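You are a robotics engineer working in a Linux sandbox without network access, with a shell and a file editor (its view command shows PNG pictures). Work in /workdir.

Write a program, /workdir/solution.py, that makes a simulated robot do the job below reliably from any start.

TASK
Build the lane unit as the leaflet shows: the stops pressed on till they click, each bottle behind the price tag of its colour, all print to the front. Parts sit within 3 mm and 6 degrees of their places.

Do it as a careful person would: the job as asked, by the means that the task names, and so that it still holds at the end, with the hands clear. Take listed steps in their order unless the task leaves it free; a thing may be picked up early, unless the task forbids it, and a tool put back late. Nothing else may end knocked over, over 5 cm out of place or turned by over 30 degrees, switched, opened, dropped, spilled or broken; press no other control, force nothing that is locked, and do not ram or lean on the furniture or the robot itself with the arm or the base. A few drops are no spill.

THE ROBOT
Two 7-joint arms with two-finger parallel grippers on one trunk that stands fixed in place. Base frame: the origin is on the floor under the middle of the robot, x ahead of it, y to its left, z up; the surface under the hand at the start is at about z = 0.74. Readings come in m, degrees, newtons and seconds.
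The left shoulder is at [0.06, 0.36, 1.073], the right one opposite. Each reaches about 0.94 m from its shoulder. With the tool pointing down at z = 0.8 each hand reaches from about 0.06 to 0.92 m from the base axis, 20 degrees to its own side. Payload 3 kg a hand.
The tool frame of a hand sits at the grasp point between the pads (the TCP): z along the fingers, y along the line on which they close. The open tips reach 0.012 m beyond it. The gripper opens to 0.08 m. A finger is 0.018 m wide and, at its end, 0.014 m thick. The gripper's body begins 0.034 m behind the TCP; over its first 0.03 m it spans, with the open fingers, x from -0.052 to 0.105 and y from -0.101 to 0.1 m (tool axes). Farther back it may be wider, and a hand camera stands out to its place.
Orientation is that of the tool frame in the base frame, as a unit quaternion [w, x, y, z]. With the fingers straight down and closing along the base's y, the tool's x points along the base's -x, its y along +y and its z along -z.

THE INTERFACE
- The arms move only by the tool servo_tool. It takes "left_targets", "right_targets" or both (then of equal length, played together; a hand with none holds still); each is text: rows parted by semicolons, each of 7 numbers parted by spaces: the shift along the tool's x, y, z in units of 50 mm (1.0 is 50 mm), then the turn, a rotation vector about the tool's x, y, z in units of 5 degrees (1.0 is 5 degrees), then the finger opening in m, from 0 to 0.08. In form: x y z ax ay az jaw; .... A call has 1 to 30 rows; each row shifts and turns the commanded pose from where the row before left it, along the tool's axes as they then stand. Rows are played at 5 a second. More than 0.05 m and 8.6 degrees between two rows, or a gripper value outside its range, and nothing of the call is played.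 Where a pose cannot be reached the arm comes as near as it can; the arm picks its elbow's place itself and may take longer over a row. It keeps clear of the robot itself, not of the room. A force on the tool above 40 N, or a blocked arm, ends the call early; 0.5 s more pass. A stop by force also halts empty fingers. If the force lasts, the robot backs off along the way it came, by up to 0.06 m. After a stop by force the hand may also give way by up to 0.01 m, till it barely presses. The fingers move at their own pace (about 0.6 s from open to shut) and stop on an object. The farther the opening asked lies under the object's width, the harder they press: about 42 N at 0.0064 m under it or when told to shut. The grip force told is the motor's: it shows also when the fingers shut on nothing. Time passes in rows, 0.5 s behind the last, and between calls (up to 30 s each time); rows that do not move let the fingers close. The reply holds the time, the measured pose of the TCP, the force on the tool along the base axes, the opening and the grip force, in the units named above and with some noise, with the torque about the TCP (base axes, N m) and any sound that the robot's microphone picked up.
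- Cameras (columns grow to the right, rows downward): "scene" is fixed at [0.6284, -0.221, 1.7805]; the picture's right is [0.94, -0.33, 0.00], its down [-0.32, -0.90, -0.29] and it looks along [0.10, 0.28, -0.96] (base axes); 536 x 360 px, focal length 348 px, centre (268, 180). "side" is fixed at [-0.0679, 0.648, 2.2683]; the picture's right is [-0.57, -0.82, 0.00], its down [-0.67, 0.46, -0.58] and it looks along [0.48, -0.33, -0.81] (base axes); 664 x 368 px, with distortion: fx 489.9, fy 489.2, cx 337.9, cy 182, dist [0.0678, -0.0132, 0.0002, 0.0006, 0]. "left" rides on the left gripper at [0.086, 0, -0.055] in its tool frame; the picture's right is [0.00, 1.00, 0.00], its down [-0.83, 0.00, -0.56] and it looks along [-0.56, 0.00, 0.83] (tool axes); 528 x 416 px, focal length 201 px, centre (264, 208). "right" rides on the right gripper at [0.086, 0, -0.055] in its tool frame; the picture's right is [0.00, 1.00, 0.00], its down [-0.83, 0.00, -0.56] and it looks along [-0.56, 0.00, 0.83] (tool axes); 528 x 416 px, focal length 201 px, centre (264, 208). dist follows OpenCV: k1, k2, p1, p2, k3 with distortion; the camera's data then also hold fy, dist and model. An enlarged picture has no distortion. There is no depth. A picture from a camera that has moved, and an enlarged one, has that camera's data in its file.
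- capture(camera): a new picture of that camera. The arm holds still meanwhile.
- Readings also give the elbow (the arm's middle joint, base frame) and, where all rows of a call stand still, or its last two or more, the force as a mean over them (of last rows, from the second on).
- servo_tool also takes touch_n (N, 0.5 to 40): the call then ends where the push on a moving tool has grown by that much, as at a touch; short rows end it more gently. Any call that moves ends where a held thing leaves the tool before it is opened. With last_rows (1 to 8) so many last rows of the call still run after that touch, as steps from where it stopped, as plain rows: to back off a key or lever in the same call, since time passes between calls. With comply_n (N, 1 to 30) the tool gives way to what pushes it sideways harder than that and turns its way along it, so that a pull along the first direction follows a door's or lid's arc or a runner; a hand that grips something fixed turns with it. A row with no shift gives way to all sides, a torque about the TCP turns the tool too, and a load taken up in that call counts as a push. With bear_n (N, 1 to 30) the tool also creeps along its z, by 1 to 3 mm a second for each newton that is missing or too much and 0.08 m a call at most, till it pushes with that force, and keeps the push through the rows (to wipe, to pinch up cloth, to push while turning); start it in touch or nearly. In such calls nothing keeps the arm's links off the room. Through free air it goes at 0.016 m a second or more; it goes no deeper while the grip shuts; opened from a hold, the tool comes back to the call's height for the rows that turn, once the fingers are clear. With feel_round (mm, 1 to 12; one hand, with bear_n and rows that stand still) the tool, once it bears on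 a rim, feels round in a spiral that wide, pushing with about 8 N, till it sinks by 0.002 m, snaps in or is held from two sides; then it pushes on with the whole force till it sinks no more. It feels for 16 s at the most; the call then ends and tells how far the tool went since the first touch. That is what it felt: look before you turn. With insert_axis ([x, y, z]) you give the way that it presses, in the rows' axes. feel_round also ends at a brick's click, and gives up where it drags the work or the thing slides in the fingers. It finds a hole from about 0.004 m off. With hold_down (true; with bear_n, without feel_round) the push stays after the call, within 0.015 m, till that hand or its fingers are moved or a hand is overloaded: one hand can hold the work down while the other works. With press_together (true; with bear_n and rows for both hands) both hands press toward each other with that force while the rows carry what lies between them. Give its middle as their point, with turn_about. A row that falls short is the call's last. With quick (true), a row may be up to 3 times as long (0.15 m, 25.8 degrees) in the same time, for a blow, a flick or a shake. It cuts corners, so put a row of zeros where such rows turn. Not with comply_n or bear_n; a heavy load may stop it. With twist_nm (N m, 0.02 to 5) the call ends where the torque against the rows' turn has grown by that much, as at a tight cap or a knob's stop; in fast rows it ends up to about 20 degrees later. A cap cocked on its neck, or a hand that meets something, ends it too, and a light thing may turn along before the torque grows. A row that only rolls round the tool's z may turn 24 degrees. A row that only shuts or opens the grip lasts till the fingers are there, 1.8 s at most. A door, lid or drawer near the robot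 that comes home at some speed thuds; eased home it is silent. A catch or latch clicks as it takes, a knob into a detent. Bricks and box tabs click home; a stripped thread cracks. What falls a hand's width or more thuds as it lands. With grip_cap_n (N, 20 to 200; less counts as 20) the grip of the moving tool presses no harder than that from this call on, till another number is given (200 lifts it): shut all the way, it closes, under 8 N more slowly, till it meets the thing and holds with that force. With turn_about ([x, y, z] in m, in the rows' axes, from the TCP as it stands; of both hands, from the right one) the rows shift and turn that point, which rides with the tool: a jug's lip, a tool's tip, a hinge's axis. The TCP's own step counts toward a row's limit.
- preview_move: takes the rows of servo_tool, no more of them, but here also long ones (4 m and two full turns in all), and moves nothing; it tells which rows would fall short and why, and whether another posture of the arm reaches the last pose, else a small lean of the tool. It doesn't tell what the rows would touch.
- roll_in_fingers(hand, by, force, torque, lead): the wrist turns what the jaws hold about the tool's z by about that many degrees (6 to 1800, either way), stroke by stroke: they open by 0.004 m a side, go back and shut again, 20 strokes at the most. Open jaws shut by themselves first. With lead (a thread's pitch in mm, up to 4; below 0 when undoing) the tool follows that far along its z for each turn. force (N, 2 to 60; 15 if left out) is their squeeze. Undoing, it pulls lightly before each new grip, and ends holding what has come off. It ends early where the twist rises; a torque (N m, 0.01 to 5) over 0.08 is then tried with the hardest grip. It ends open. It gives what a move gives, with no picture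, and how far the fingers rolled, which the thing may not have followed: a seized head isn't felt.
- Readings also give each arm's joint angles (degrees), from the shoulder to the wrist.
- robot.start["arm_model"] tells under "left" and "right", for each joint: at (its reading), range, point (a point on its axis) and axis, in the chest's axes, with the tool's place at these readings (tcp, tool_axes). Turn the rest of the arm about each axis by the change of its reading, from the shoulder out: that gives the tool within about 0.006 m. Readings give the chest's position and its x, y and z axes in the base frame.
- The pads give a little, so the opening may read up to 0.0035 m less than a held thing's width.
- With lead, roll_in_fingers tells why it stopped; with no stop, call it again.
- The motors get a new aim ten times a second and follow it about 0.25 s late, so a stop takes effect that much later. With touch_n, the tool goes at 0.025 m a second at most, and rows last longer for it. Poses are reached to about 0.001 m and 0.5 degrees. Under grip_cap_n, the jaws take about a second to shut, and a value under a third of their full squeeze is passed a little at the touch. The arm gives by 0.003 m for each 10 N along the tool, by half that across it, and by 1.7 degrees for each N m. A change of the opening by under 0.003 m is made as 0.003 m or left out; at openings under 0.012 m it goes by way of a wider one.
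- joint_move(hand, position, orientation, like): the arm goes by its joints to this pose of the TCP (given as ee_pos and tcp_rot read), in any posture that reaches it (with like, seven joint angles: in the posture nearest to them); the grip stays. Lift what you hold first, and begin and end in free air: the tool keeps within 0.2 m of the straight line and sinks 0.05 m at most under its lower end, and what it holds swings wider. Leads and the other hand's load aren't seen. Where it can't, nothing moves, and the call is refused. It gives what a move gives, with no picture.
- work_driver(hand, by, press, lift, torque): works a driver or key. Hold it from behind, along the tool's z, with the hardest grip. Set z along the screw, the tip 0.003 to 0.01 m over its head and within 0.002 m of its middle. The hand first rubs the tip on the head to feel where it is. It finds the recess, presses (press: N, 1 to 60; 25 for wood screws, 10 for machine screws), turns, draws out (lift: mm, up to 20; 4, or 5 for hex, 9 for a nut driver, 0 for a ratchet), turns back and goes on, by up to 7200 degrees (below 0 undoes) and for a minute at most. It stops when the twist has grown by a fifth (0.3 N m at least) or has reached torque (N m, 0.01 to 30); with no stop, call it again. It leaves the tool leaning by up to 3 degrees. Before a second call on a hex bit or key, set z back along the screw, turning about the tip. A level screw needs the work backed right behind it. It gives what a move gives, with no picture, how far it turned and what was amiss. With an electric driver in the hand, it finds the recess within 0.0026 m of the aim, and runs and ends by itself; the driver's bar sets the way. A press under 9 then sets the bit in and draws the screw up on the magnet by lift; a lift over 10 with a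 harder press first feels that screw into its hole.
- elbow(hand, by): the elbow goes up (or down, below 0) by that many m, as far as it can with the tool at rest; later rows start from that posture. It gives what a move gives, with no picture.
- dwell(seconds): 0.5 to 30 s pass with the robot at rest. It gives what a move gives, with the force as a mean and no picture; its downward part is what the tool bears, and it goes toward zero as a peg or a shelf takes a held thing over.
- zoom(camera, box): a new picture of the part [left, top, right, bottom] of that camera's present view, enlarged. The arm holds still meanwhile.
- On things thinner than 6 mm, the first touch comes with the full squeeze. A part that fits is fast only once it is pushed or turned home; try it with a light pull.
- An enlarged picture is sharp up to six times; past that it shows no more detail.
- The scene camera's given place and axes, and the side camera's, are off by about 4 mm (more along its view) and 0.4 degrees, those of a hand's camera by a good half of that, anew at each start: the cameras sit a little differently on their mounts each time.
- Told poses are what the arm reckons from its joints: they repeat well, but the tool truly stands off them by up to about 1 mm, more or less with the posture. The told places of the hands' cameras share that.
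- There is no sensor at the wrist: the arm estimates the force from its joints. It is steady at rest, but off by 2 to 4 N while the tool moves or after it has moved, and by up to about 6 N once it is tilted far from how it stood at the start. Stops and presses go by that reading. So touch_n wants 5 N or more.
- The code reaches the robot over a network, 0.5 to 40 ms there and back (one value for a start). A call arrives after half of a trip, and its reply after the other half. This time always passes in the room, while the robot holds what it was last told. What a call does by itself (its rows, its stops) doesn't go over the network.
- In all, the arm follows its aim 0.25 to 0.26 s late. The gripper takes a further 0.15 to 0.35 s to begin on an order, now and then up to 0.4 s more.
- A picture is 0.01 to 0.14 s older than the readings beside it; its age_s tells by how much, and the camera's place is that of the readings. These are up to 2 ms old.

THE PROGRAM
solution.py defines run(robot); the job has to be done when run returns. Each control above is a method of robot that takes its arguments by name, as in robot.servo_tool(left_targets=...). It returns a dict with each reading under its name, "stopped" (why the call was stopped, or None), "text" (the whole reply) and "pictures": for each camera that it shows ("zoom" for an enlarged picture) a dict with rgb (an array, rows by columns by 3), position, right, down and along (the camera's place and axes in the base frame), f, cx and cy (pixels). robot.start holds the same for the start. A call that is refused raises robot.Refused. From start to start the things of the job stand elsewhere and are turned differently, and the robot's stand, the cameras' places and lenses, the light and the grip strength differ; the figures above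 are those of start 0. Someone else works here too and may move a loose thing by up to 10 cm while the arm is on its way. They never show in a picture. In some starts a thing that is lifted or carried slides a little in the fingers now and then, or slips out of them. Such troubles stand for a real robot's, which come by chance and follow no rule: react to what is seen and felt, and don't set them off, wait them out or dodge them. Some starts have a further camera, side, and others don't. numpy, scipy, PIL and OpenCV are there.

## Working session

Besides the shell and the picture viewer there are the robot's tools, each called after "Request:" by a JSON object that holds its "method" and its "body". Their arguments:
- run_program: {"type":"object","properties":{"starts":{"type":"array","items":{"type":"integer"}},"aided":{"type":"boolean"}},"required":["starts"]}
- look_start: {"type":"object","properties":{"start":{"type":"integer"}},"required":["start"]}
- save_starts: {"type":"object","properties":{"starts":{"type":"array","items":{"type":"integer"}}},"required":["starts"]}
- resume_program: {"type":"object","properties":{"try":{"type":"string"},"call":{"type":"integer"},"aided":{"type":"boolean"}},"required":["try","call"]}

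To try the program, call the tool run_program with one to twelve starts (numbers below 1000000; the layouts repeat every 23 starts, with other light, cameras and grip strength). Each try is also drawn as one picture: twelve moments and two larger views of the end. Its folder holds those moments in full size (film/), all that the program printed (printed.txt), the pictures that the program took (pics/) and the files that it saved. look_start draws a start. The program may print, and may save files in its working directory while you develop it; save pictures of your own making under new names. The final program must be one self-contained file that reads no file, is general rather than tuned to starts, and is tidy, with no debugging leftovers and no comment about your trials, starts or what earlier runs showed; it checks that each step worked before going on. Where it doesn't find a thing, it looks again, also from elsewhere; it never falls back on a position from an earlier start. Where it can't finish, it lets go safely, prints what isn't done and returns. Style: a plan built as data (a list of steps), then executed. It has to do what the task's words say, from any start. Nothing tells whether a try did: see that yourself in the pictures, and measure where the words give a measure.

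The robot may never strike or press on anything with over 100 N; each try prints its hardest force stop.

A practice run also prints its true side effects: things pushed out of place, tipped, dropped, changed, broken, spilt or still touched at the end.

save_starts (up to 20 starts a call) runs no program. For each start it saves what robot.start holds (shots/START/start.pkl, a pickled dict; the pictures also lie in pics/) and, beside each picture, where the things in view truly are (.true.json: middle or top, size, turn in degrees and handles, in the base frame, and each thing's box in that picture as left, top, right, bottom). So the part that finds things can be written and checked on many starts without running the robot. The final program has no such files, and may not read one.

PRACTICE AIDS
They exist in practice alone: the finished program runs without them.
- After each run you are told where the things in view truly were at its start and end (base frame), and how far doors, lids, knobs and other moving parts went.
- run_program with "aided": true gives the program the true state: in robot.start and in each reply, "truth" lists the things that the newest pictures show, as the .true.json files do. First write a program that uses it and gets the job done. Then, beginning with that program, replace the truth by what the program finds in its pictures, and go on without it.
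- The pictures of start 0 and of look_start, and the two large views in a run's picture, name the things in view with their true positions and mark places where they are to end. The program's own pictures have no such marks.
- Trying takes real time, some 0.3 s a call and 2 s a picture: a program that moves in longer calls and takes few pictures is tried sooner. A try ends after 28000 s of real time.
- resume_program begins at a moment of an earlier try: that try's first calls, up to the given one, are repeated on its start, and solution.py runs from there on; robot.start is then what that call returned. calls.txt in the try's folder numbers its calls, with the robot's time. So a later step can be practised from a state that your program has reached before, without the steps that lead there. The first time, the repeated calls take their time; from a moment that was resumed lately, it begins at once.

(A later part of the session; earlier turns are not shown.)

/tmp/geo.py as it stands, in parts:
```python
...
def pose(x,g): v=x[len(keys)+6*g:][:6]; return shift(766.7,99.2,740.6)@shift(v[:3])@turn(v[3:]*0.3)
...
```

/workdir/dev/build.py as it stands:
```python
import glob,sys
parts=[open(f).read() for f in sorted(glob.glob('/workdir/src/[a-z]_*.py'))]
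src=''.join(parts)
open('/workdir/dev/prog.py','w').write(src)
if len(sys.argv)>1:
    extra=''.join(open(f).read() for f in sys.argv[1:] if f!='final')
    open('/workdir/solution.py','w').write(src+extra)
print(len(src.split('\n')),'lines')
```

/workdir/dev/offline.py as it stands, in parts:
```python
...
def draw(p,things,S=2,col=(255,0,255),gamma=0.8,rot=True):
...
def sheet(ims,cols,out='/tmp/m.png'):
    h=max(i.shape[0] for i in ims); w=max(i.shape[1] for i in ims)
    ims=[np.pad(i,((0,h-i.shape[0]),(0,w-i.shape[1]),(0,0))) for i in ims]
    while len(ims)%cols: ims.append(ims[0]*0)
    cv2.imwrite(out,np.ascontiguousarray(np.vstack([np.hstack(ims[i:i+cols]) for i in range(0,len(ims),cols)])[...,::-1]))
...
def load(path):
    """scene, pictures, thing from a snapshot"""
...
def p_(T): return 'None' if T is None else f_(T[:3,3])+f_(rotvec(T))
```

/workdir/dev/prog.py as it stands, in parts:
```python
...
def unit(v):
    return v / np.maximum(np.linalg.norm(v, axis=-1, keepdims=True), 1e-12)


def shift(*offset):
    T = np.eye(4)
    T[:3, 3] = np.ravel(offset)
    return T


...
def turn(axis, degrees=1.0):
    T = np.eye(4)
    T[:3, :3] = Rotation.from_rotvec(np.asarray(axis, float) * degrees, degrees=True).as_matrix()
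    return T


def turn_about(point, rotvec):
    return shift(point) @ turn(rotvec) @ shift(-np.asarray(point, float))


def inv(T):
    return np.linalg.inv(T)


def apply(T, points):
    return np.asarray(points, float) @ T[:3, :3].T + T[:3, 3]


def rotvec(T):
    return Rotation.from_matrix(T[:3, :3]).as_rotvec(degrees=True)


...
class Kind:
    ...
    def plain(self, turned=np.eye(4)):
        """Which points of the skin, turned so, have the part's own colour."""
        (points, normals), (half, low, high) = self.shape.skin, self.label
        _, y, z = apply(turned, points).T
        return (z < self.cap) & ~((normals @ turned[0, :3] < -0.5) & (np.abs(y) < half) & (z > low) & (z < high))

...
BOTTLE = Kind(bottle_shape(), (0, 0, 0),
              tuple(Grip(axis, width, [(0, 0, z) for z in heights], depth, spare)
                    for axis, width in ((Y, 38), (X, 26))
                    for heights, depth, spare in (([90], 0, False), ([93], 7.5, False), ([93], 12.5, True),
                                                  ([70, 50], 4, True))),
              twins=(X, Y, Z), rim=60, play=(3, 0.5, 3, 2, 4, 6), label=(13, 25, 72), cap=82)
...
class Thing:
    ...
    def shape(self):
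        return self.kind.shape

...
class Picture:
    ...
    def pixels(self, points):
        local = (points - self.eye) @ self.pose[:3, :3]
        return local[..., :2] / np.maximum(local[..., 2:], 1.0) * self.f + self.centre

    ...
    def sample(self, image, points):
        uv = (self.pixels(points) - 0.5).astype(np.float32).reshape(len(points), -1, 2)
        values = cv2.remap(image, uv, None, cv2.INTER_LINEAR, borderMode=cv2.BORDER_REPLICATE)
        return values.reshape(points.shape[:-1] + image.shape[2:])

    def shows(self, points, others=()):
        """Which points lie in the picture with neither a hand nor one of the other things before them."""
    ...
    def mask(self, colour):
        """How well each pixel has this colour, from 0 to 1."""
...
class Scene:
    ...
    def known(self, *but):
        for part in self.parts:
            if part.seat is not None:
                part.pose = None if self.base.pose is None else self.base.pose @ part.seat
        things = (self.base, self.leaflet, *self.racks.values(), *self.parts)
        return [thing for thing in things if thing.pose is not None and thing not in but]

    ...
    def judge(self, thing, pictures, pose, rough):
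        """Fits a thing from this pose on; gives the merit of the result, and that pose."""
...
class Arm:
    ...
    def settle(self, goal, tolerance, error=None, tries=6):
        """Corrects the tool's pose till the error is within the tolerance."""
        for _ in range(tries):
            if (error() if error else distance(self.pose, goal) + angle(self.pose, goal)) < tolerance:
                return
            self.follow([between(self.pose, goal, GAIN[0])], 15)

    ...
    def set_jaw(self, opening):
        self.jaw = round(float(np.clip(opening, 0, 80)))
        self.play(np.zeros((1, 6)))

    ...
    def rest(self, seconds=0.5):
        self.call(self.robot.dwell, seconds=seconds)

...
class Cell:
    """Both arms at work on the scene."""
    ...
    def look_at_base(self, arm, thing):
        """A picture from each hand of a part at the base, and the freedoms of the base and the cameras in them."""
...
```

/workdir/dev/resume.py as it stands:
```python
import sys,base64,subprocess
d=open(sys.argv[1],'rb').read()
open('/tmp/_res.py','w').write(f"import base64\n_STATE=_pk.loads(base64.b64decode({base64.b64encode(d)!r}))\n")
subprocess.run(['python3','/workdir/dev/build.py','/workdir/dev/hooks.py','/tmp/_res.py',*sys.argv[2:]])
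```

Request:
{"method": "resume_program", "body": {"try": "018_start13", "call": 357}}

```text
start 13: the program crashed; ended at 484 s after 12 calls; force stops 0; side effects: lu tag yellow is still touched; picture: runs/019_start13/film.png
truly, at the start (base frame, m): lane divider middle [0.665, 0.388, 0.77], turned -90.0 degrees; lane divider middle [0.665, 0.343, 0.77], turned -90.0 degrees; lane divider middle [0.665, 0.297, 0.77], turned -90.0 degrees; lane divider middle [0.665, 0.252, 0.77], turned -90.0 degrees; front fence middle [0.802, 0.33, 0.764], turned -90.0 degrees; back board middle [0.868, 0.33, 0.821], turned -90.0 degrees; price tag middle [0.745, -0.31, 0.763], turned -90.0 degrees; small shampoo bottle middle [0.935, -0.203, 0.791], turned -65.0 degrees; price tag middle [0.745, -0.16, 0.763], turned -90.0 degrees; small conditioner bottle middle [0.808, -0.306, 0.791], turned -132.0 degrees; price tag middle [0.745, -0.235, 0.763], turned -90.0 degrees; small conditioner bottle middle [0.832, -0.106, 0.791], turned -115.0 degrees; lane stop middle [0.603, -0.082, 0.755], turned -43.0 degrees; lane stop middle [0.629, -0.211, 0.77], turned -100.0 degrees; lane stop middle [0.634, -0.313, 0.755], turned -170.0 degrees; lane unit base middle [0.765, 0.05, 0.755], turned -90.0 degrees
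truly, at the end (base frame, m): lane divider middle [0.777, 0.078, 0.778], turned -91.0 degrees; lane divider middle [0.778, 0.134, 0.778], turned -90.0 degrees; lane divider middle [0.778, 0.022, 0.778], turned -90.0 degrees; lane divider middle [0.778, -0.034, 0.778], turned -90.0 degrees; front fence middle [0.802, 0.33, 0.764], turned -90.0 degrees; back board middle [0.868, 0.33, 0.821], turned -90.0 degrees; price tag middle [0.698, 0.106, 0.771], turned -90.0 degrees; small shampoo bottle middle [0.935, -0.203, 0.791], turned -65.0 degrees; price tag middle [0.746, -0.16, 0.959], turned -90.0 degrees; small conditioner bottle middle [0.808, -0.306, 0.791], turned -132.0 degrees; price tag middle [0.697, -0.005, 0.771], turned -90.0 degrees; small conditioner bottle middle [0.832, -0.106, 0.791], turned -115.0 degrees; lane stop middle [0.773, 0.05, 0.784], turned -89.0 degrees; lane stop middle [0.773, -0.006, 0.784], turned -91.0 degrees; lane stop middle [0.773, 0.106, 0.784], turned -90.0 degrees; lane unit base middle [0.765, 0.05, 0.755], turned -90.0 degrees
left [-18.3, 3.2, 30.4, 137.4, 60.1, 24.9, -95.6] [0.1569, 0.3481, 1.3849] [0.594, 0.2361, 0.968]
right [156.5, -66.2, -123.3, 81.6, -57.9, 64.1, -46.7] [0.3689, -0.4188, 1.159] [0.7458, -0.1592, 0.8229]
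right hand would fall short: row 2, 3 (row 2: joint 1 at its end (1 is at the shoulder); short by 0.071 m and 0.0 degrees; another posture of the arm reaches the last pose)
0.1 [162.1, -59.5, -133.7, 82.6, -46.7, 58.4, -50.7] [0.3651, -0.396, 1.1839] None
right hand would fall short: row 2, 3 (row 2: joint 1 at its end (1 is at the shoulder); short by 0.071 m and 0.0 degrees; another posture of the arm reaches the last pose)
0.2 [162.1, -59.5, -133.7, 82.5, -46.7, 58.4, -50.6] [0.3651, -0.396, 1.1839] None
right hand would fall short: row 2, 3 (row 2: joint 1 at its end (1 is at the shoulder); short by 0.071 m and 0.0 degrees; another posture of the arm reaches the last pose)
Traceback (most recent call last):
  File "solution.py", line 1845, in run
    r=robot.joint_move(hand='right',position=r['right_ee_pos'],orientation=r['right_tcp_rot'],like=[5,-5,5,130,0,55,10]); print(r['text']); pv()
Refused: it found no way there; nothing moved
```

```bash
cd /workdir && for s in 8 9 10 13 16 17 20; do echo "## $s"; grep -B3 "TROUBLE the part slipped" runs/018_start$s/log.txt | grep -v -E "TROUBLE|^--|felt" | cut -c1-170; done
```

```text
## 8
[477]     r t=616.1 10 {'touch_n': 18} (880.1 -323.0 874.6) F (1.5 -0.8 -3.1) op 24.9 
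[479]     r t=617.7 15  (880.7 -323.3 993.5) F (0.7 -1.3 -1.6) op 0.0 heard: thud | stopped in row 4 (right hand): the held thing left the tool
## 9
[97]     r t=149.2 10 {'touch_n': 18} (610.7 -323.6 841.9) F (-0.1 0.8 -1.8) op 33.4 
[99]     r t=151.2 12  (674.2 -208.9 914.3) F (-0.4 0.5 0.1) op 0.0 heard: thud | stopped in row 6 (right hand): the held thing left the tool
## 10
[61]     l t=113.1 10 {'touch_n': 18} (648.5 -111.2 838.9) F (-0.1 0.6 -1.4) op 34.0 
[63]     l t=114.5 11  (666.0 -77.1 912.0) F (-2.8 -2.1 -0.1) op 0.0 stopped in row 4 (left hand): the held thing left the tool
## 13
[53]     r t=89.8 10 {'touch_n': 18} (614.1 -71.0 809.9) F (-2.6 -3.1 -3.4) op 29.9 
[55]     r t=91.2 18  (615.8 -73.4 809.4) F (-2.8 -1.6 -3.4) op 0.0 stopped in row 5 (right hand): the held thing left the tool
[423]     l t=552.1 10 {'touch_n': 18} (801.8 411.5 821.7) F (0.5 -3.2 0.2) op 3.9 
[425]     l t=556.5 18  (593.9 154.5 801.9) F (-1.0 -0.2 2.1) op 0.0 stopped in row 18 (left hand): the held thing left the tool
[483]     r t=636.4 10 {'touch_n': 18} (831.9 -105.9 875.1) F (-1.0 -2.7 -3.4) op 36.9 
[485]     r t=638.0 7  (746.3 -9.4 938.6) F (-2.8 0.2 -1.9) op 23.1 heard: thud | stopped in row 6 (right hand): the held thing left the tool
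## 16
[154]     l t=223.7 10 {'touch_n': 18} (663.7 343.4 829.2) F (0.9 2.2 0.6) op 4.0 
[156]     l t=225.1 9  (703.3 269.8 872.5) F (0.3 0.7 -0.5) op 0.0 stopped in row 5 (left hand): the held thing left the tool
[453]     r t=614.1 10 {'touch_n': 18} (743.9 -234.3 819.4) F (0.2 -1.9 -0.9) op 44.0 
[455]     r t=616.3 8  (696.5 -4.4 825.6) F (1.2 -0.9 1.3) op 30.4 stopped in row 8 (right hand): the held thing left the tool
[474]     r t=646.4 10 {'touch_n': 7} (620.6 41.5 754.8) F (-0.6 0.4 3.5) op 63.8 
[475]     r t=648.0 1  (620.8 41.1 754.1) F (0.7 -0.9 4.1) op 43.0 
[476]     r t=650.4 10 {'touch_n': 18} (621.2 42.1 799.1) F (0.6 -0.9 1.5) op 33.0 stopped in row 10 (right hand): the held thing left the tool
## 17
[263]     r t=329.1 1  (744.0 -260.6 773.6) F (-0.5 -0.2 1.1) op 64.0 
[264]     r t=330.8 1  (743.9 -260.6 773.5) F (-0.6 -0.1 1.0) op 44.1 
[265]     r t=333.1 10 {'touch_n': 18} (744.8 -260.1 818.4) F (-0.1 1.1 0.7) op 26.1 stopped in row 10 (right hand): the held thing left the tool
[477]     r t=635.9 1  (916.0 -152.9 835.4) F (1.0 3.4 2.3) op 57.7 
[478]     r t=637.6 1  (916.0 -152.9 835.3) F (1.4 3.0 2.3) op 36.3 
[479]     r t=640.0 10 {'touch_n': 18} (915.8 -153.1 880.0) F (0.7 3.8 2.6) op 18.3 stopped in row 10 (right hand): the held thing left the tool
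## 20
[95]     l t=154.0 10 {'touch_n': 18} (621.9 52.7 841.4) F (0.2 -0.4 -1.5) op 33.7 
[97]     l t=156.2 17  (676.9 69.9 914.8) F (-1.4 1.7 -1.0) op 0.0 heard: thud | stopped in row 8 (left hand): the held thing left the tool
```

```bash
cd /workdir && W=200 dev/lg 018_start20 97 125 | grep -v "\] *[lr] t="; W=200 dev/lg 018_start16 | awk '{n=substr($1,2)+0} n>=156' | grep -E "find|ROUTE|TROUBLE|=====|check (div|tag)" | head -70; ls runs/018_start20/o*find* | head -3
```

```text
[97] TROUBLE the part slipped out of the fingers
[97] ===== middle stop 418s
[110] find stop/black sup 0.75 e 0.75 len 19.4 (646.5 177.4 763.7)(95.2 91.4 -52.0)  ODD 5s TRUTH d(0.3 0.3 0.3) yaw 177.0 tilt 123
[119] find stop/black sup 0.79 e 0.71 len 19.7 (647.3 177.2 762.2)(94.6 91.6 -52.8)  ODD 11s TRUTH d(1.0 0.0 -1.0) yaw 177.0 tilt 123
[119] ROUTE stop/black NONE 0s
[119] TROUBLE no grasp suits the part
[119] ===== middle stop 453s
[156] TROUBLE the part slipped out of the fingers
[156] ===== middle left divider 491s
[165] find divider/white sup 0.88 e 0.90 len 13.0 (657.2 351.6 760.1)(90.3 3.9 4.0)  ODD 5s TRUTH d(-0.7 0.7 -0.0) yaw 114.0 tilt 90
[174] find divider/white sup 0.87 e 0.83 len 13.2 (656.9 351.7 759.5)(89.6 3.7 4.0)  ODD 3s TRUTH d(-1.0 0.8 -0.4) yaw 114.0 tilt 90
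[174] ROUTE divider/white NONE 0s
[174] TROUBLE no grasp suits the part
[174] ===== middle right divider 516s
[174] ROUTE divider/white left 3 (12 0 43) w4 lean20 r478 q-3 -> lean20 r666 q30 final 0s
[179] check divider/white sup 0.87 e 0.96 len 4.4 moved (0.3 -0.2 0.0)(-0.0 -0.0 -0.3) TRUTH d(-1.3 0.0 0.0) yaw -90.0 tilt 0
[198] ===== right divider 550s
[198] ROUTE divider/white left 8 (12 0 43) w4 lean25 r471 q8 -> lean25 r681 q36 final 0s
[203] find divider/white sup 0.73 e 0.81 len 3.6 (707.4 292.7 740.0)(0.0 0.0 -179.1)   1s TRUTH d(42.4 -2.3 -6.0) yaw -90.0 tilt 7
[203] check divider/white sup 0.73 e 0.81 len 3.6 moved (43.6 -5.9 -6.0)(0.0 0.0 -179.4) TRUTH d(42.4 -2.3 -6.0) yaw -90.0 tilt 7
[203] ROUTE divider/white left 14 (12 0 43) w4 lean25 r649 q6 -> lean25 r681 q-144 final 0s
[206] find divider/white sup 0.89 e 0.98 len 5.2 (656.7 351.3 763.0)(91.5 4.6 3.4)  ODD 1s TRUTH d(-1.2 0.4 2.4) yaw 114.0 tilt 90
[206] check divider/white sup 0.89 e 0.98 len 5.2 moved (49.8 -59.4 23.0)(5.4 -127.2 -123.8) TRUTH d(-1.2 0.4 2.4) yaw 114.0 tilt 90
[206] ROUTE divider/white left 92 (39 11 24) w48 lean16 r615 q8 -> lean68 r557 q2 PASS (0 0 43) w4 2s
[211] check divider/white sup 0.89 e 0.97 len 5.0 moved (-0.1 -0.8 0.1)(-1.3 -0.1 0.3) TRUTH d(-1.3 0.3 2.1) yaw 114.0 tilt 90
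[214] TROUBLE the fingers do not get hold of the part
[215] ===== left divider 570s
[215] ROUTE divider/white left 95 (36 12 24) w48 lean0 r557 q-172 -> lean58 r480 q-97 PASS (0 0 38) w4 2s
[218] check divider/white sup 0.73 e 0.97 len 5.2 moved (1.2 -0.9 0.3)(-0.1 -0.1 1.7) TRUTH d(-0.2 0.1 1.2) yaw 114.0 tilt 90
[221] TROUBLE the fingers do not get hold of the part
[222] ===== middle left divider 581s
[222] ROUTE divider/white left 2 (12 0 38) w4 lean10 r513 q11 -> lean10 r668 q23 final 0s
[227] check divider/white sup 0.71 e 0.80 len 5.2 moved (0.1 -4.8 -2.8)(-2.2 -1.0 0.7) TRUTH d(-0.6 2.9 -2.7) yaw 114.0 tilt 90
[227] check divider/white sup 0.83 e 0.97 len 3.0 moved (0.1 -0.6 -0.0)(0.0 -0.0 -0.0) TRUTH d(-1.0 1.0 0.0) yaw -90.0 tilt 0
[255] ===== right divider 623s
[255] ROUTE divider/white left 111 (36 12 24) w48 lean3 r549 q5 -> lean48 r546 q38 PASS (-33 0 26) w4 1s
[260] check divider/white sup 0.88 e 0.97 len 5.2 moved (-1.1 4.7 2.6)(2.0 1.0 -2.0) TRUTH d(-1.3 0.4 1.2) yaw 114.0 tilt 90
[263] TROUBLE the fingers do not get hold of the part
[264] ===== left divider 633s
[273] find divider/white sup 0.79 e 0.94 len 9.2 (665.1 299.2 746.1)(7.4 0.4 0.3)  ODD 7s TRUTH d(0.3 1.1 -0.1) yaw -90.0 tilt 7
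[282] find divider/white sup 0.83 e 0.87 len 9.2 (665.0 299.6 745.9)(7.7 0.0 0.3)  ODD 11s TRUTH d(0.1 1.3 -0.4) yaw -90.0 tilt 7
[282] ROUTE divider/white left 1 (0 0 38) w4 lean0 r527 q6 -> lean0 r668 q18 final 0s
[287] check divider/white sup 0.89 e 0.98 len 5.2 moved (-0.0 0.5 0.2)(0.8 0.1 -0.9) TRUTH d(-1.3 0.3 1.3) yaw 114.0 tilt 90
[287] check divider/white sup 0.86 e 0.98 len 4.4 moved (0.1 -0.8 0.1)(-0.5 -1.0 0.3) TRUTH d(-0.3 0.7 -0.3) yaw -90.0 tilt 7
[307] ===== right divider 706s
[307] ROUTE divider/white left 120 (39 11 24) w48 lean16 r615 q-173 -> lean56 r524 q-145 PASS (0 0 43) w4 2s
[312] check divider/white sup 0.64 e 0.96 len 5.2 moved (0.4 -1.0 0.1)(-0.6 -0.2 2.2) TRUTH d(-0.9 0.2 0.5) yaw 114.0 tilt 90
[332] ROUTE divider/white right 8 (-0 0 43) w4 - -> lean10 r675 q26 final 0s
[400] TROUBLE the part does not go into its place
[401] ===== right divider 899s
[401] ROUTE divider/white right 59 (-4 -0 43) w4 - -> lean12 r570 q79 via 1s
[406] ROUTE divider/white left 8 (12 0 43) w4 lean25 r529 q-10 -> lean25 r681 q36 final 0s
[411] check divider/white sup 0.78 e 0.96 len 4.9 moved (-0.3 0.3 0.0)(0.0 -0.0 -0.0) TRUTH d(-0.1 0.8 0.0) yaw -130.0 tilt 0
[441] ===== orange tag 955s
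[441] ROUTE tag/orange right 1 (0 0 28) w44 lean0 r614 q10 -> lean0 r646 q29 final 0s
[446] check tag/orange sup 0.75 e 0.86 len 8.3 moved (0.2 0.3 -0.0)(-0.0 0.0 -0.1) TRUTH d(-0.8 0.4 -0.0) yaw -90.0 tilt 0
[455] TROUBLE the part slipped out of the fingers
[456] ===== orange tag 972s
[469] find tag/orange sup 0.70 e 0.64 len 30.9 (613.6 29.1 743.5)(-47.3 80.7 47.3)   3s TRUTH d(-1.1 -0.0 0.5) yaw -30.0 tilt 90
[469] ROUTE tag/orange right 85 (-14 0 13) w44 lean15 r572 q-29 -> lean56 r496 q-71 PASS (0 0 32) w7 1s
[472] check tag/orange sup 0.63 e 0.72 len 10.3 moved (0.0 -0.4 0.3)(0.2 -0.0 0.0) TRUTH d(-0.5 0.0 0.5) yaw -30.0 tilt 90
[476] TROUBLE the part slipped out of the fingers
[477] ===== green tag 999s
[477] ROUTE tag/green right 6 (0 0 28) w44 lean15 r561 q5 -> lean15 r670 q41 final 0s
[482] check tag/green sup 0.91 e 0.87 len 8.3 moved (-0.3 0.2 0.0)(0.0 0.0 -0.2) TRUTH d(-1.1 0.4 -0.0) yaw -90.0 tilt 0
[500] ===== yellow tag 1030s
[500] ROUTE tag/yellow right 6 (0 0 32) w7 lean0 r631 q-75 -> lean0 r675 q-57 final 0s
[507] check tag/yellow sup 0.74 e 0.87 len 5.4 moved (0.4 -1.3 -0.0)(-0.0 0.0 -0.4) TRUTH d(-0.5 -0.4 -0.0) yaw -90.0 tilt 0
[528] ===== orange tag 1060s
[543] find tag/orange sup 0.55 e 0.57 len 30.9 (615.2 28.2 743.5)(-49.6 79.7 49.6)   3s TRUTH d(-0.3 1.5 0.5) yaw -26.0 tilt 90
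[554] find tag/orange sup 0.79 e 0.64 len 30.9 (615.1 28.2 743.3)(-50.1 81.1 49.5)  ODD 5s TRUTH d(-0.4 1.4 -0.1) yaw -26.0 tilt 90
[554] ROUTE tag/orange right 85 (-14 0 13) w44 lean14 r577 q-33 -> lean65 r468 q-71 PASS (0 0 32) w7 1s
[557] check tag/orange sup 0.69 e 0.84 len 10.3 moved (0.0 -0.3 -0.6)(-0.3 4.6 0.2) TRUTH d(-0.6 0.7 -1.5) yaw -26.0 tilt 90
[568] ROUTE tag/orange NONE 1s
[568] TROUBLE no grasp suits the part
[568] ===== orange tag 1110s
[568] ROUTE tag/orange NONE 1s
runs/018_start20/o110_find.jpg
runs/018_start20/o119_find.jpg
runs/018_start20/o128_find.jpg
```

```bash
cd /workdir && python3 - <<'E'
import cv2,numpy as np
def r(f,w=1500):
    im=cv2.imread(f); s=w/im.shape[1]; return cv2.resize(im,None,fx=s,fy=s,interpolation=cv2.INTER_AREA)
ims=[r('runs/018_start20/o119_find.jpg'),r('runs/018_start16/o174_find.jpg'),r('runs/018_start16/o554_find.jpg')]
cv2.imwrite('/tmp/m.png',np.vstack(ims))
E
W=230 dev/lg 018_start16 556 570
```

```text
[556]     r t=758.2 5  (621.0 41.2 870.4) F (1.1 -0.7 3.3) op 63.8 
[557] check tag/orange sup 0.69 e 0.84 len 10.3 moved (0.0 -0.3 -0.6)(-0.3 4.6 0.2) TRUTH d(-0.6 0.7 -1.5) yaw -26.0 tilt 90
[558]     r t=759.8 5  (621.9 39.6 800.1) F (0.7 -1.3 3.5) op 63.8 
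[559]     r t=762.4 10 {'touch_n': 7} (622.0 41.3 753.9) F (1.3 -0.4 5.7) op 63.8 
[560]     r t=764.0 1  (622.5 40.8 753.8) F (0.4 -2.9 5.9) op 43.0 
[561]     r t=766.5 10 {'touch_n': 18} (622.6 41.0 796.9) F (1.3 -1.2 -1.5) op 43.0 
[561]   felt False part on base (-148.0 -22.5 45.6)(-53.0 85.0 48.5) from (-149.0 -22.9 3.9)(-52.9 84.9 48.5)
[563]     r t=769.6 13  (642.7 -49.3 948.7) F (0.1 1.3 2.9) op 43.0 
[565]     l t=773.3 13  (681.8 20.6 1021.0) F (0.6 0.2 0.4) op 21.0 
[568] in_hand tag/orange sup 0.60 e 0.57 len 12.6 slid (1.3 0.3 -3.1)(0.1 -6.3 -0.2) on base (-123.4 -97.9 191.1)(-14.0 33.7 68.6) 
[568] ROUTE tag/orange NONE 1s
[568] TROUBLE no grasp suits the part
[568] ===== orange tag 1110s
[568] ROUTE tag/orange NONE 1s
[568] TROUBLE no grasp suits the part
[568] ===== orange tag 1110s
[568] ROUTE tag/orange NONE 1s
[568] TROUBLE no grasp suits the part
[568] ===== orange tag 1111s
[568] ROUTE tag/orange NONE 1s
[568] TROUBLE no grasp suits the part
[568] ===== orange tag 1112s
[568] ROUTE tag/orange NONE 1s
[568] TROUBLE no grasp suits the part
[568] ===== orange tag 1112s
[568] ROUTE tag/orange NONE 1s
[568] TROUBLE no grasp suits the part
[570]     l t=781.5 13  (499.2 420.4 1050.9) F (1.0 -0.3 0.1) op 21.0 
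```

View /tmp/m.png

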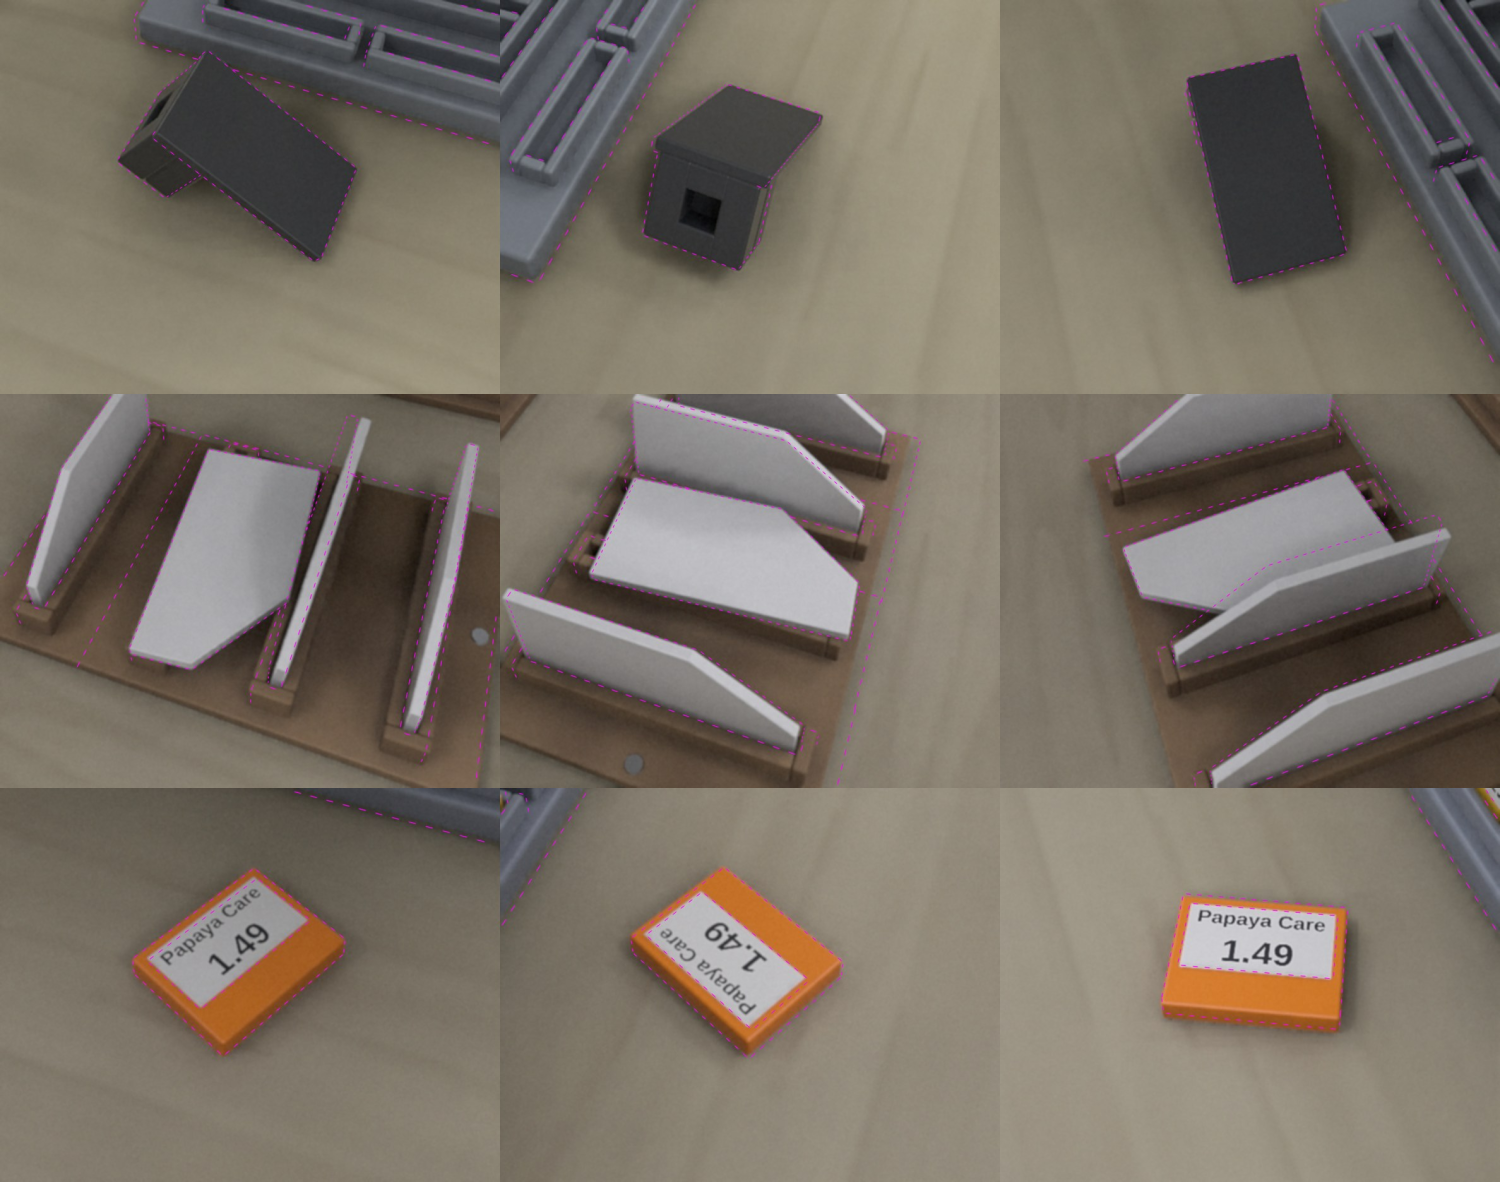

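```bash
cd /workdir && grep -E "bottle/yellow|===== yellow bottle" runs/018_start18/log.txt | cut -c1-200; for s in 11 15 18; do echo "## $s"; awk '/===== back board/{p=1} p' runs/018_start$s/log.txt | grep -E "board/teal|felt|TROUBLE" | grep -v -E "find|check" | cut -c1-170 | head -19; done
```

```text
[14] find bottle/yellow sup 0.43 e 0.45 len 23.3 (839.3 -291.1 740.0)(0.0 -0.0 -84.1)   24s 
[45] check bottle/yellow sup 0.69 e 0.65 len 3.5 moved (0.6 -0.1 -0.0)(0.0 0.0 -1.3) TRUTH d(1.3 -0.7 0.0) yaw 5.0 tilt 0
[73] check bottle/yellow sup 0.79 e 0.74 len 5.8 moved (-0.8 -2.1 -0.0)(-0.0 -0.0 -8.6) TRUTH d(-0.9 -0.1 0.0) yaw 5.0 tilt 0
[232] check bottle/yellow sup 0.66 e 0.64 len 5.6 moved (-0.1 -0.5 -0.0)(0.0 0.0 7.6) TRUTH d(-1.4 0.0 0.0) yaw 5.0 tilt 0
[257] check bottle/yellow sup 0.63 e 0.55 len 6.4 moved (0.6 1.9 0.0)(-0.0 0.0 -0.5) TRUTH d(0.6 -0.4 0.0) yaw 5.0 tilt 0
[414] check bottle/yellow sup 0.58 e 0.52 len 7.3 moved (-1.0 -2.8 -0.0)(0.0 -0.0 0.4) TRUTH d(-2.3 0.4 -0.0) yaw 5.0 tilt 0
[436] ===== yellow bottle 915s
[436] ROUTE bottle/yellow right 12 (0 0 90) w26 lean35 r601 q2 -> lean35 r683 q-70 final 0s
[443] check bottle/yellow sup 0.72 e 0.59 len 5.1 moved (1.2 1.4 -0.0)(0.0 0.0 -1.2) TRUTH d(-0.8 -0.7 -0.0) yaw 5.0 tilt 0
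[460] ===== yellow bottle 938s
[460] ROUTE bottle/yellow right 35 (0 -0 90) w26 - -> lean35 r683 q-70 final 0s
[475] ===== yellow bottle 952s
[475] ROUTE bottle/yellow right 40 (0 0 90) w38 lean0 r479 q88 -> lean0 r486 q-28 via 1s
[478] check bottle/yellow sup 0.53 e 0.56 len 8.2 moved (-0.9 0.7 -0.0)(0.0 0.0 1.7) TRUTH d(0.3 0.4 -0.0) yaw 12.0 tilt 0
[488] ROUTE bottle/yellow left 13 (0 0 90) w26 lean20 r672 q-3 -> lean20 r624 q-76 final 0s
[493] check bottle/yellow sup 0.72 e 0.61 len 5.1 moved (-0.1 -1.8 -0.0)(0.0 0.0 -1.3) TRUTH d(0.9 -1.1 -0.0) yaw 131.0 tilt 0
[508] in_hand bottle/yellow sup 0.60 e 0.58 len 10.0 slid (1.4 0.2 -0.8)(-0.3 -0.5 -2.5) on base (-21.8 1.0 84.3)(-0.4 0.4 2.7) 
[521] sits bottle/yellow True sup 0.16 e 0.14 len 6.4 ->  (-21.0 -0.7 14.5)(-0.6 1.1 -0.9) TRUTH d(-1.1 -0.3 -0.3) yaw 89.0 tilt 0
[607] sits bottle/yellow True sup 0.23 e 0.26 len 11.8 ->  (-20.4 1.5 15.6)(0.7 0.4 -4.1) TRUTH d(-0.6 0.6 0.4) yaw 89.0 tilt 0
## 11
[456] ROUTE board/teal left 60 (0 60 136) w4 lean16 r712 q-97 askew-4 -> lean15 r710 q-76 final 0s
[468]   felt False part on base (111.9 283.7 52.7)(0.2 -4.1 0.1) from (102.4 283.6 7.4)(0.1 0.0 0.3)
[471]   felt False part on base (66.9 -2.3 49.5)(-5.7 -0.0 0.1) from (68.4 -4.9 74.9)(-6.3 0.0 -0.0)
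[474] in_hand board/teal sup 0.80 e 0.89 len 7.6 slid (-0.3 -0.1 1.3)(0.1 -0.2 -0.2) on base (68.0 -3.4 47.9)(-5.9 -0.0 0.3) 
[476]   felt False part on base (66.8 -4.4 42.2)(-6.3 0.3 -0.2) from (67.6 -3.4 48.1)(-5.9 0.1 0.3)
[485]   felt True part on base (67.9 -2.1 22.7)(-5.4 -0.1 0.1) from (68.2 -3.0 43.3)(-6.1 -0.3 0.3)
[486]   felt False part on base (67.4 -0.4 28.6)(-2.9 -0.0 0.1) from (67.9 -2.1 22.7)(-5.4 -0.1 0.1)
[487]   felt False part on base (66.7 -0.1 23.4)(-0.5 0.2 -0.3) from (67.4 -0.4 28.6)(-2.9 -0.0 0.1)
[488]   felt True part on base (67.4 0.0 14.3)(-0.2 -0.0 -0.3) from (66.7 -0.1 23.4)(-0.5 0.2 -0.3)
[491] in_hand board/teal sup 0.81 e 0.89 len 5.9 slid (-0.1 -0.0 0.1)(0.3 -0.1 -0.0) on base (67.3 0.1 13.9)(-0.2 0.2 -0.3) 
[499] sits board/teal False sup 0.05 e 0.14 len 9.0 -> sup 0.68 e 0.83 len 9.1 (67.7 0.0 13.9)(-0.2 -2.9 -0.1) TRUTH d(-0.1 -0.4 -1.0) yaw -90.0 tilt 3
[499] TROUBLE the part does not sit in its place
[499] ROUTE board/teal left 26 (0 76 136) w4 lean40 r692 q-85 -> lean40 r691 q-85 final 0s
[510]   felt False part on base (68.3 1.3 58.3)(0.3 0.1 -0.3) from (68.1 0.2 13.4)(0.0 -3.0 -0.2)
[515]   felt False part on base (67.5 -3.7 50.0)(-6.1 0.3 0.0) from (67.3 -2.7 73.9)(-6.1 0.3 0.0)
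[518] in_hand board/teal sup 0.78 e 0.93 len 8.2 slid (-1.5 -0.2 -0.3)(0.2 -0.3 0.1) on base (66.6 -5.3 51.5)(-6.4 0.1 0.1) 
[520]   felt False part on base (67.2 -2.5 42.6)(-5.7 0.3 0.0) from (67.4 -5.1 52.6)(-6.4 -0.3 0.0)
[526]   felt True part on base (67.2 -3.2 23.6)(-5.9 -0.1 -0.1) from (67.6 -3.7 42.9)(-6.0 0.3 0.0)
[527]   felt False part on base (67.4 -1.4 28.3)(-3.1 -0.1 -0.2) from (67.2 -3.2 23.6)(-5.9 -0.1 -0.1)
## 15
[466] ROUTE board/teal left 54 (0 76 136) w4 lean25 r711 q-97 askew-4 -> lean25 r709 q-77 final 0s
[475]   felt False part on base (112.6 279.3 52.1)(0.0 -4.0 -0.2) from (104.4 279.9 6.6)(0.0 -0.0 -0.0)
[478]   felt False part on base (68.2 -2.3 48.2)(-5.7 -0.2 -0.0) from (68.0 -3.8 75.3)(-6.2 0.1 -0.0)
[481] in_hand board/teal sup 0.76 e 0.87 len 7.6 slid (-0.5 -0.1 0.8)(-0.0 0.2 0.1) on base (68.2 -2.1 47.9)(-5.6 -0.2 0.0) 
[483]   felt False part on base (66.7 -3.3 42.8)(-5.8 0.1 0.0) from (66.9 -3.5 48.0)(-5.8 0.1 0.0)
[492]   felt True part on base (67.8 -2.8 22.6)(-5.7 0.1 0.0) from (68.0 -4.0 42.8)(-6.1 -0.2 -0.0)
[493]   felt False part on base (66.6 0.3 28.9)(-3.2 0.2 -0.0) from (67.8 -2.8 22.6)(-5.7 0.1 0.0)
[494]   felt False part on base (67.2 0.9 23.1)(-0.0 0.3 0.1) from (66.6 0.3 28.9)(-3.2 0.2 -0.0)
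[495]   felt True part on base (68.6 0.7 13.4)(0.2 -0.2 -0.0) from (67.2 0.9 23.1)(-0.0 0.3 0.1)
[498] in_hand board/teal sup 0.77 e 0.89 len 6.1 slid (-0.5 0.0 0.1)(0.2 -0.3 0.2) on base (66.9 -0.6 13.9)(-0.1 0.1 -0.3) 
[504] sits board/teal False sup 0.15 e 0.25 len 9.1 -> sup 0.60 e 0.80 len 9.1 (67.3 0.0 14.3)(0.0 2.9 0.2) TRUTH d(0.9 -1.0 -1.4) yaw -90.0 tilt 3
[504] TROUBLE the part does not sit in its place
[504] ROUTE board/teal right 35 (0 -76 136) w4 lean45 r699 q-85 -> lean45 r699 q-85 final 0s
[509] ROUTE board/teal right 34 (0 -76 136) w4 lean50 r697 q-85 -> lean50 r698 q-87 final 0s
[538] ROUTE board/teal right 34 (0 -76 136) w4 lean45 r698 q-85 -> lean45 r699 q-85 final 0s
[543] ROUTE board/teal right 32 (0 -76 136) w4 lean50 r692 q-84 -> lean50 r698 q-87 final 0s
[572] ROUTE board/teal right 34 (0 -76 136) w4 lean45 r698 q-85 -> lean45 r699 q-85 final 0s
[586]   felt False part on base (66.3 1.7 60.4)(0.1 -0.3 0.1) from (65.7 1.5 15.2)(0.1 3.2 0.3)
[591]   felt False part on base (67.8 3.0 49.0)(5.8 -0.1 0.2) from (66.5 3.9 75.4)(6.2 0.2 0.1)
## 18
[521] ROUTE board/teal left 59 (0 0 136) w4 lean20 r713 q-98 askew-4 -> lean20 r708 q-77 final 0s
[533]   felt False part on base (111.2 279.5 50.9)(0.2 -3.9 0.1) from (103.3 278.8 6.6)(-0.0 0.0 -0.0)
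[536]   felt False part on base (67.5 -4.7 49.5)(-6.4 -0.0 0.5) from (66.9 -3.1 75.1)(-5.9 -0.3 -0.5)
[539] in_hand board/teal sup 0.71 e 0.70 len 6.9 slid (0.3 -0.1 -0.3)(0.1 -0.0 0.1) on base (67.8 -3.5 49.5)(-6.4 0.0 0.3) 
[541]   felt False part on base (68.4 -4.2 42.4)(-6.1 -0.2 -0.2) from (66.7 -2.3 49.7)(-5.7 0.2 -0.1)
[546]   felt True part on base (67.4 -3.7 23.1)(-6.0 -0.0 0.2) from (67.6 -3.5 41.8)(-5.8 0.1 -0.1)
[547]   felt False part on base (67.0 -1.0 27.8)(-3.4 0.1 0.2) from (67.4 -3.7 23.1)(-6.0 -0.0 0.2)
[548]   felt False part on base (67.5 0.2 23.3)(-0.1 0.0 -0.1) from (67.0 -1.0 27.8)(-3.4 0.1 0.2)
[549]   felt True part on base (67.8 0.9 14.4)(0.2 0.2 -0.0) from (67.5 0.2 23.3)(-0.1 0.0 -0.1)
[552] in_hand board/teal sup 0.73 e 0.86 len 4.5 slid (-0.5 -0.1 1.0)(1.4 -1.2 -0.0) on base (64.8 -2.7 14.1)(-0.9 1.2 -0.5) 
[561] sits board/teal False sup 0.16 e 0.26 len 7.8 -> sup 0.63 e 0.82 len 8.1 (68.0 0.3 14.5)(0.1 2.5 0.2) TRUTH d(1.3 -0.8 -1.5) yaw -90.0 tilt 3
[561] TROUBLE the part does not sit in its place
[561] ROUTE board/teal left 23 (0 76 136) w4 lean35 r689 q-87 -> lean35 r690 q-87 final 0s
[573]   felt False part on base (66.3 -1.7 62.0)(0.2 0.0 0.6) from (66.2 -2.0 16.9)(-1.5 2.9 0.2)
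[578]   felt False part on base (66.7 -2.8 48.3)(-5.8 0.5 -0.2) from (67.8 -4.3 75.5)(-6.2 -0.5 -0.1)
[581] in_hand board/teal sup 0.85 e 0.92 len 8.3 slid (2.4 -0.0 0.1)(0.2 -0.3 0.0) on base (67.5 -1.8 45.4)(-6.1 0.8 -0.5) 
[583]   felt False part on base (67.4 -3.3 41.1)(-5.8 0.1 0.1) from (67.2 -3.9 46.0)(-6.3 -0.3 -0.1)
[584]   felt True part on base (67.6 -3.7 22.8)(-5.8 0.1 0.1) from (67.4 -3.3 41.1)(-5.8 0.1 0.1)
[585]   felt False part on base (67.8 -0.9 29.6)(-3.4 -0.2 -0.0) from (67.6 -3.7 22.8)(-5.8 0.1 0.1)
```

```bash
cd /workdir && W=170 dev/lg 018_start11 488 499 | grep -v -E "register|in_hand"; W=170 dev/lg 018_start15 495 504| grep -v -E "register|in_hand"; W=170 dev/lg 018_start18 549 561| grep -v -E "register|in_hand"; cat > /tmp/t14.py <<'E'
import sys; sys.path.insert(0,'/workdir/dev')
from offline import *
import glob
for f in sorted(glob.glob('/workdir/runs/018_start18/s014_find.pkl')):
    S,pics,t=load(f); t=[p for p in S.parts if p.kind is BOTTLE and p.colour=='yellow'][0]
    print(p_(t.pose),t.faced)
    ims=[]
    for p in pics:
        im=draw(p,[t],6,rot=False); u=(p.pixels(t.middle)*6).astype(int)
        im=np.pad(im,((300,300),(300,300),(0,0)))[u[1]+100:u[1]+500,u[0]+150:u[0]+450]; ims.append(im[::-1,::-1])
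        m=cv2.resize((p.mask('yellow')*255).astype(np.uint8),None,fx=6,fy=6); m=np.pad(m,300)[u[1]+100:u[1]+500,u[0]+150:u[0]+450]; ims.append(np.dstack([m]*3)[::-1,::-1])
    kind=t.kind; points, normals = kind.shape.skin; others=S.known(t)
    spots, outward = apply(t.pose, points), normals @ t.pose[:3, :3].T
    for picture in pics:
        facing = np.sum(outward * unit(picture.eye - spots), axis=1)
        seen = picture.shows(spots, others) & (facing > 0.2) & (points[:, 2] > t.sunk)
        agreement = (picture.sample(picture.mask(t.colour), spots) - 0.8) * facing * seen
        print([round(agreement @ kind.plain(turn_about(kind.shape.middle, a * Z)),1) for a in (0,180)])
sheet(ims,4)
E
python3 /tmp/t14.py
```

```text
[488]     l t=641.3 3 {'touch_n': 7} (832.4 108.3 890.5) F (1.3 -1.7 0.6) op 3.9 stopped in row 3 (left hand): TOUCH
[488]   felt True part on base (67.4 0.0 14.3)(-0.2 -0.0 -0.3) from (66.7 -0.1 23.4)(-0.5 0.2 -0.3)
[492]     l t=644.3 1  (832.4 108.1 890.4) F (1.1 -2.8 0.3) op 3.9 
[493]     l t=645.0 1  (832.3 107.9 890.9) F (1.3 -3.2 -1.2) op 3.9 
[494]     l t=646.2 1  (832.2 108.7 890.8) F (1.8 -2.2 -0.8) op 6.0 
[496]     l t=649.8 1  (832.2 108.7 890.8) F (2.2 -2.0 -0.8) op 23.9 
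[497]     l t=651.5 6  (832.1 108.1 961.6) F (0.6 -0.4 -1.0) op 23.9 
[499] sits board/teal False sup 0.05 e 0.14 len 9.0 -> sup 0.68 e 0.83 len 9.1 (67.7 0.0 13.9)(-0.2 -2.9 -0.1) TRUTH d(-0.1 -0.4 -1.0) yaw -90.0 tilt 3
[499] TROUBLE the part does not sit in its place
[499] ===== back board 987s
[499] ROUTE board/teal left 26 (0 76 136) w4 lean40 r692 q-85 -> lean40 r691 q-85 final 0s
[495]     l t=628.1 3 {'touch_n': 7} (832.7 76.4 889.8) F (-0.8 -0.8 0.8) op 3.9 stopped in row 3 (left hand): TOUCH
[495]   felt True part on base (68.6 0.7 13.4)(0.2 -0.2 -0.0) from (67.2 0.9 23.1)(-0.0 0.3 0.1)
[499]     l t=631.5 1  (831.9 76.6 889.8) F (-0.9 -1.1 0.3) op 6.0 
[501]     l t=635.1 1  (831.9 76.6 889.8) F (-0.9 -1.1 0.4) op 24.0 
[502]     l t=636.9 6  (831.5 76.6 959.3) F (-0.2 -1.9 -0.4) op 24.0 
[504] sits board/teal False sup 0.15 e 0.25 len 9.1 -> sup 0.60 e 0.80 len 9.1 (67.3 0.0 14.3)(0.0 2.9 0.2) TRUTH d(0.9 -1.0 -1.4) yaw -90.0 tilt 3
[504] TROUBLE the part does not sit in its place
[504] ===== back board 957s
[504] ROUTE board/teal right 35 (0 -76 136) w4 lean45 r699 q-85 -> lean45 r699 q-85 final 0s
[549]     l t=701.1 3 {'touch_n': 7} (833.3 99.3 889.7) F (1.7 -0.9 -0.7) op 3.8 stopped in row 3 (left hand): TOUCH
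[549]   felt True part on base (67.8 0.9 14.4)(0.2 0.2 -0.0) from (67.5 0.2 23.3)(-0.1 0.0 -0.1)
[553]     l t=704.1 1  (832.0 99.7 890.1) F (0.8 -2.8 -2.1) op 3.8 
[554]     l t=704.8 1  (832.0 99.5 890.4) F (-0.1 -3.1 -2.0) op 3.8 
[555]     l t=705.5 1  (832.2 99.5 890.4) F (0.0 -2.9 -2.4) op 3.8 
[556]     l t=706.8 1  (833.4 101.0 891.6) F (1.9 0.3 -1.6) op 6.1 
[558]     l t=710.8 1  (833.4 101.0 891.6) F (1.9 0.3 -1.6) op 24.0 
[559]     l t=712.5 6  (832.6 100.1 961.2) F (3.2 0.7 -2.5) op 24.0 
[561] sits board/teal False sup 0.16 e 0.26 len 7.8 -> sup 0.63 e 0.82 len 8.1 (68.0 0.3 14.5)(0.1 2.5 0.2) TRUTH d(1.3 -0.8 -1.5) yaw -90.0 tilt 3
[561] TROUBLE the part does not sit in its place
[561] ===== back board 1078s
[561] ROUTE board/teal left 23 (0 76 136) w4 lean35 r689 q-87 -> lean35 r690 q-87 final 0s
(839.3 -291.1 740.0)(0.0 -0.0 -84.1) True
[np.float64(4.0), np.float64(11.5)]
[np.float64(17.8), np.float64(21.2)]
[np.float64(-13.4), np.float64(-12.8)]
[np.float64(-14.8), np.float64(13.9)]
```

View /tmp/m.png

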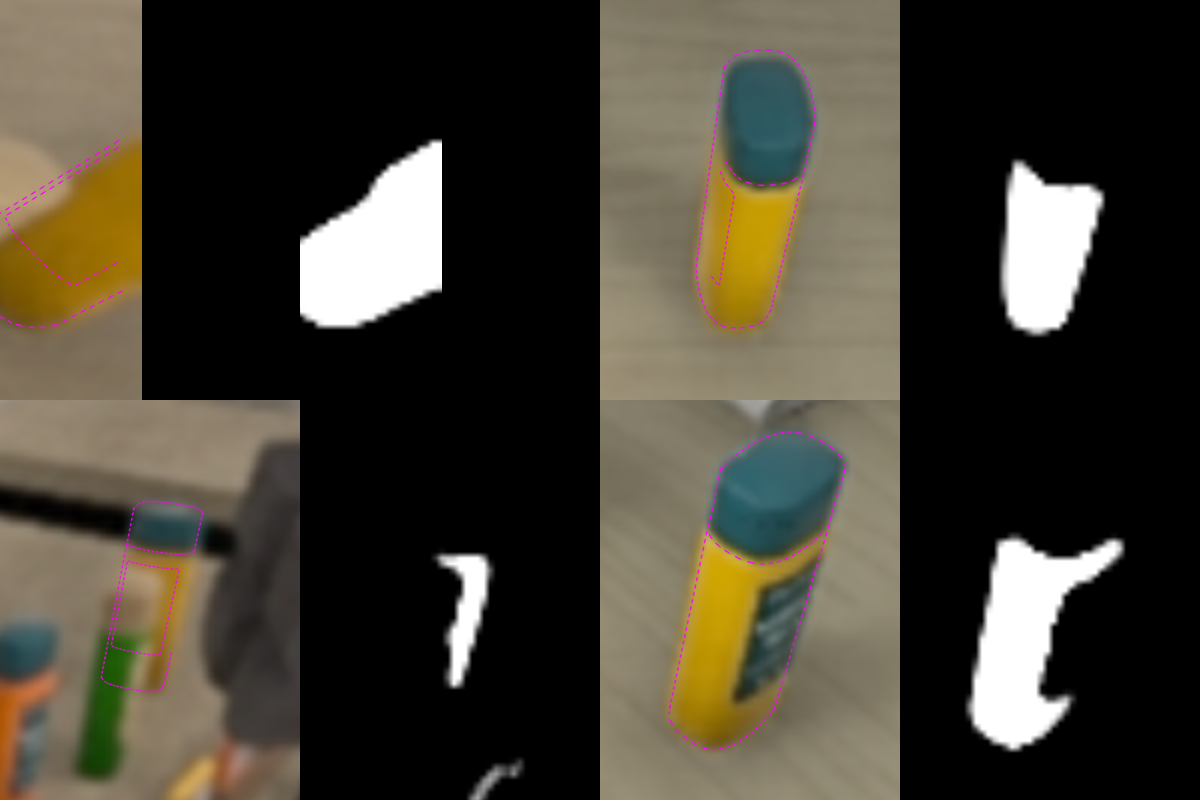

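```bash
cd /workdir && cat > /tmp/probe.py <<'E'

def _exp(cell, plan):
    S=cell.scene; arm=cell.arms[0]; board=S.parts[0]; seat=plan[-1].seat
    S.base.pose=_BASE; arm.jaw=0; arm.load=None; cell.arms[1].jaw=round(cell.arms[1].opening)
    home=arm.pose.copy()
    def lean():
        board.seat=None; board.sunk=0; board.pose=S.base.pose@seat
        pics,fr=cell.look_at_base(arm,board)
        best=max((S.judge(board,pics,p,False) for p in [S.base.pose@seat@turn(Y,a) for a in (0,1.5,-1.5,3,-3)]),key=lambda t:t[0])[1]
        r=inv(S.base.pose)@best
        return f"foot {r[0,3]:.1f} lean {rotvec(r)[1]:.1f} z {r[2,3]:.1f}"
    for c,steps in [(0,(12,)),(1,(12,)),(2,(12,)),(-1,(12,)),(-2,(12,)),(0.5,(12,)),(1.5,(12,)),(0,(7,12)),(1,(7,12)),(2,(7,12)),(-1,(7,12))]:
        arm.settle(shift(c,0,0)@home,0.5,lambda:abs(arm.pose[0,3]-home[0,3]-c)*2+0.1,6)
        arm.set_jaw(0); arm.rest()
        out=[f"c {arm.pose[0,3]-home[0,3]:.2f} tilt {rotvec(arm.pose@inv(home))[1]:.2f} held {lean()}"]
        for o in steps:
            arm.set_jaw(o); arm.rest(1.5); out.append(f"| {arm.opening:.1f} c {arm.pose[0,3]-home[0,3]:.2f} {lean()}")
        print(*out)
def execute(cell,plan): _exp(cell,plan)
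Cell.back_off=lambda *a,**k:None
Cell.withdraw=lambda *a,**k:None
E
python3 - <<'E'
import sys; sys.path.insert(0,'/workdir/dev')
from offline import *
S,p,t=load('/workdir/runs/018_start11/s491_reg.pkl')
open('/tmp/probe.py','a').write(f"_BASE=np.array({S.base.pose.tolist()})\n")
E
echo 'GAIN[0]=1.0' >> /tmp/probe.py; python3 dev/resume.py runs/018_start11/state456.pkl /tmp/probe.py
```

```text
1827 lines
```

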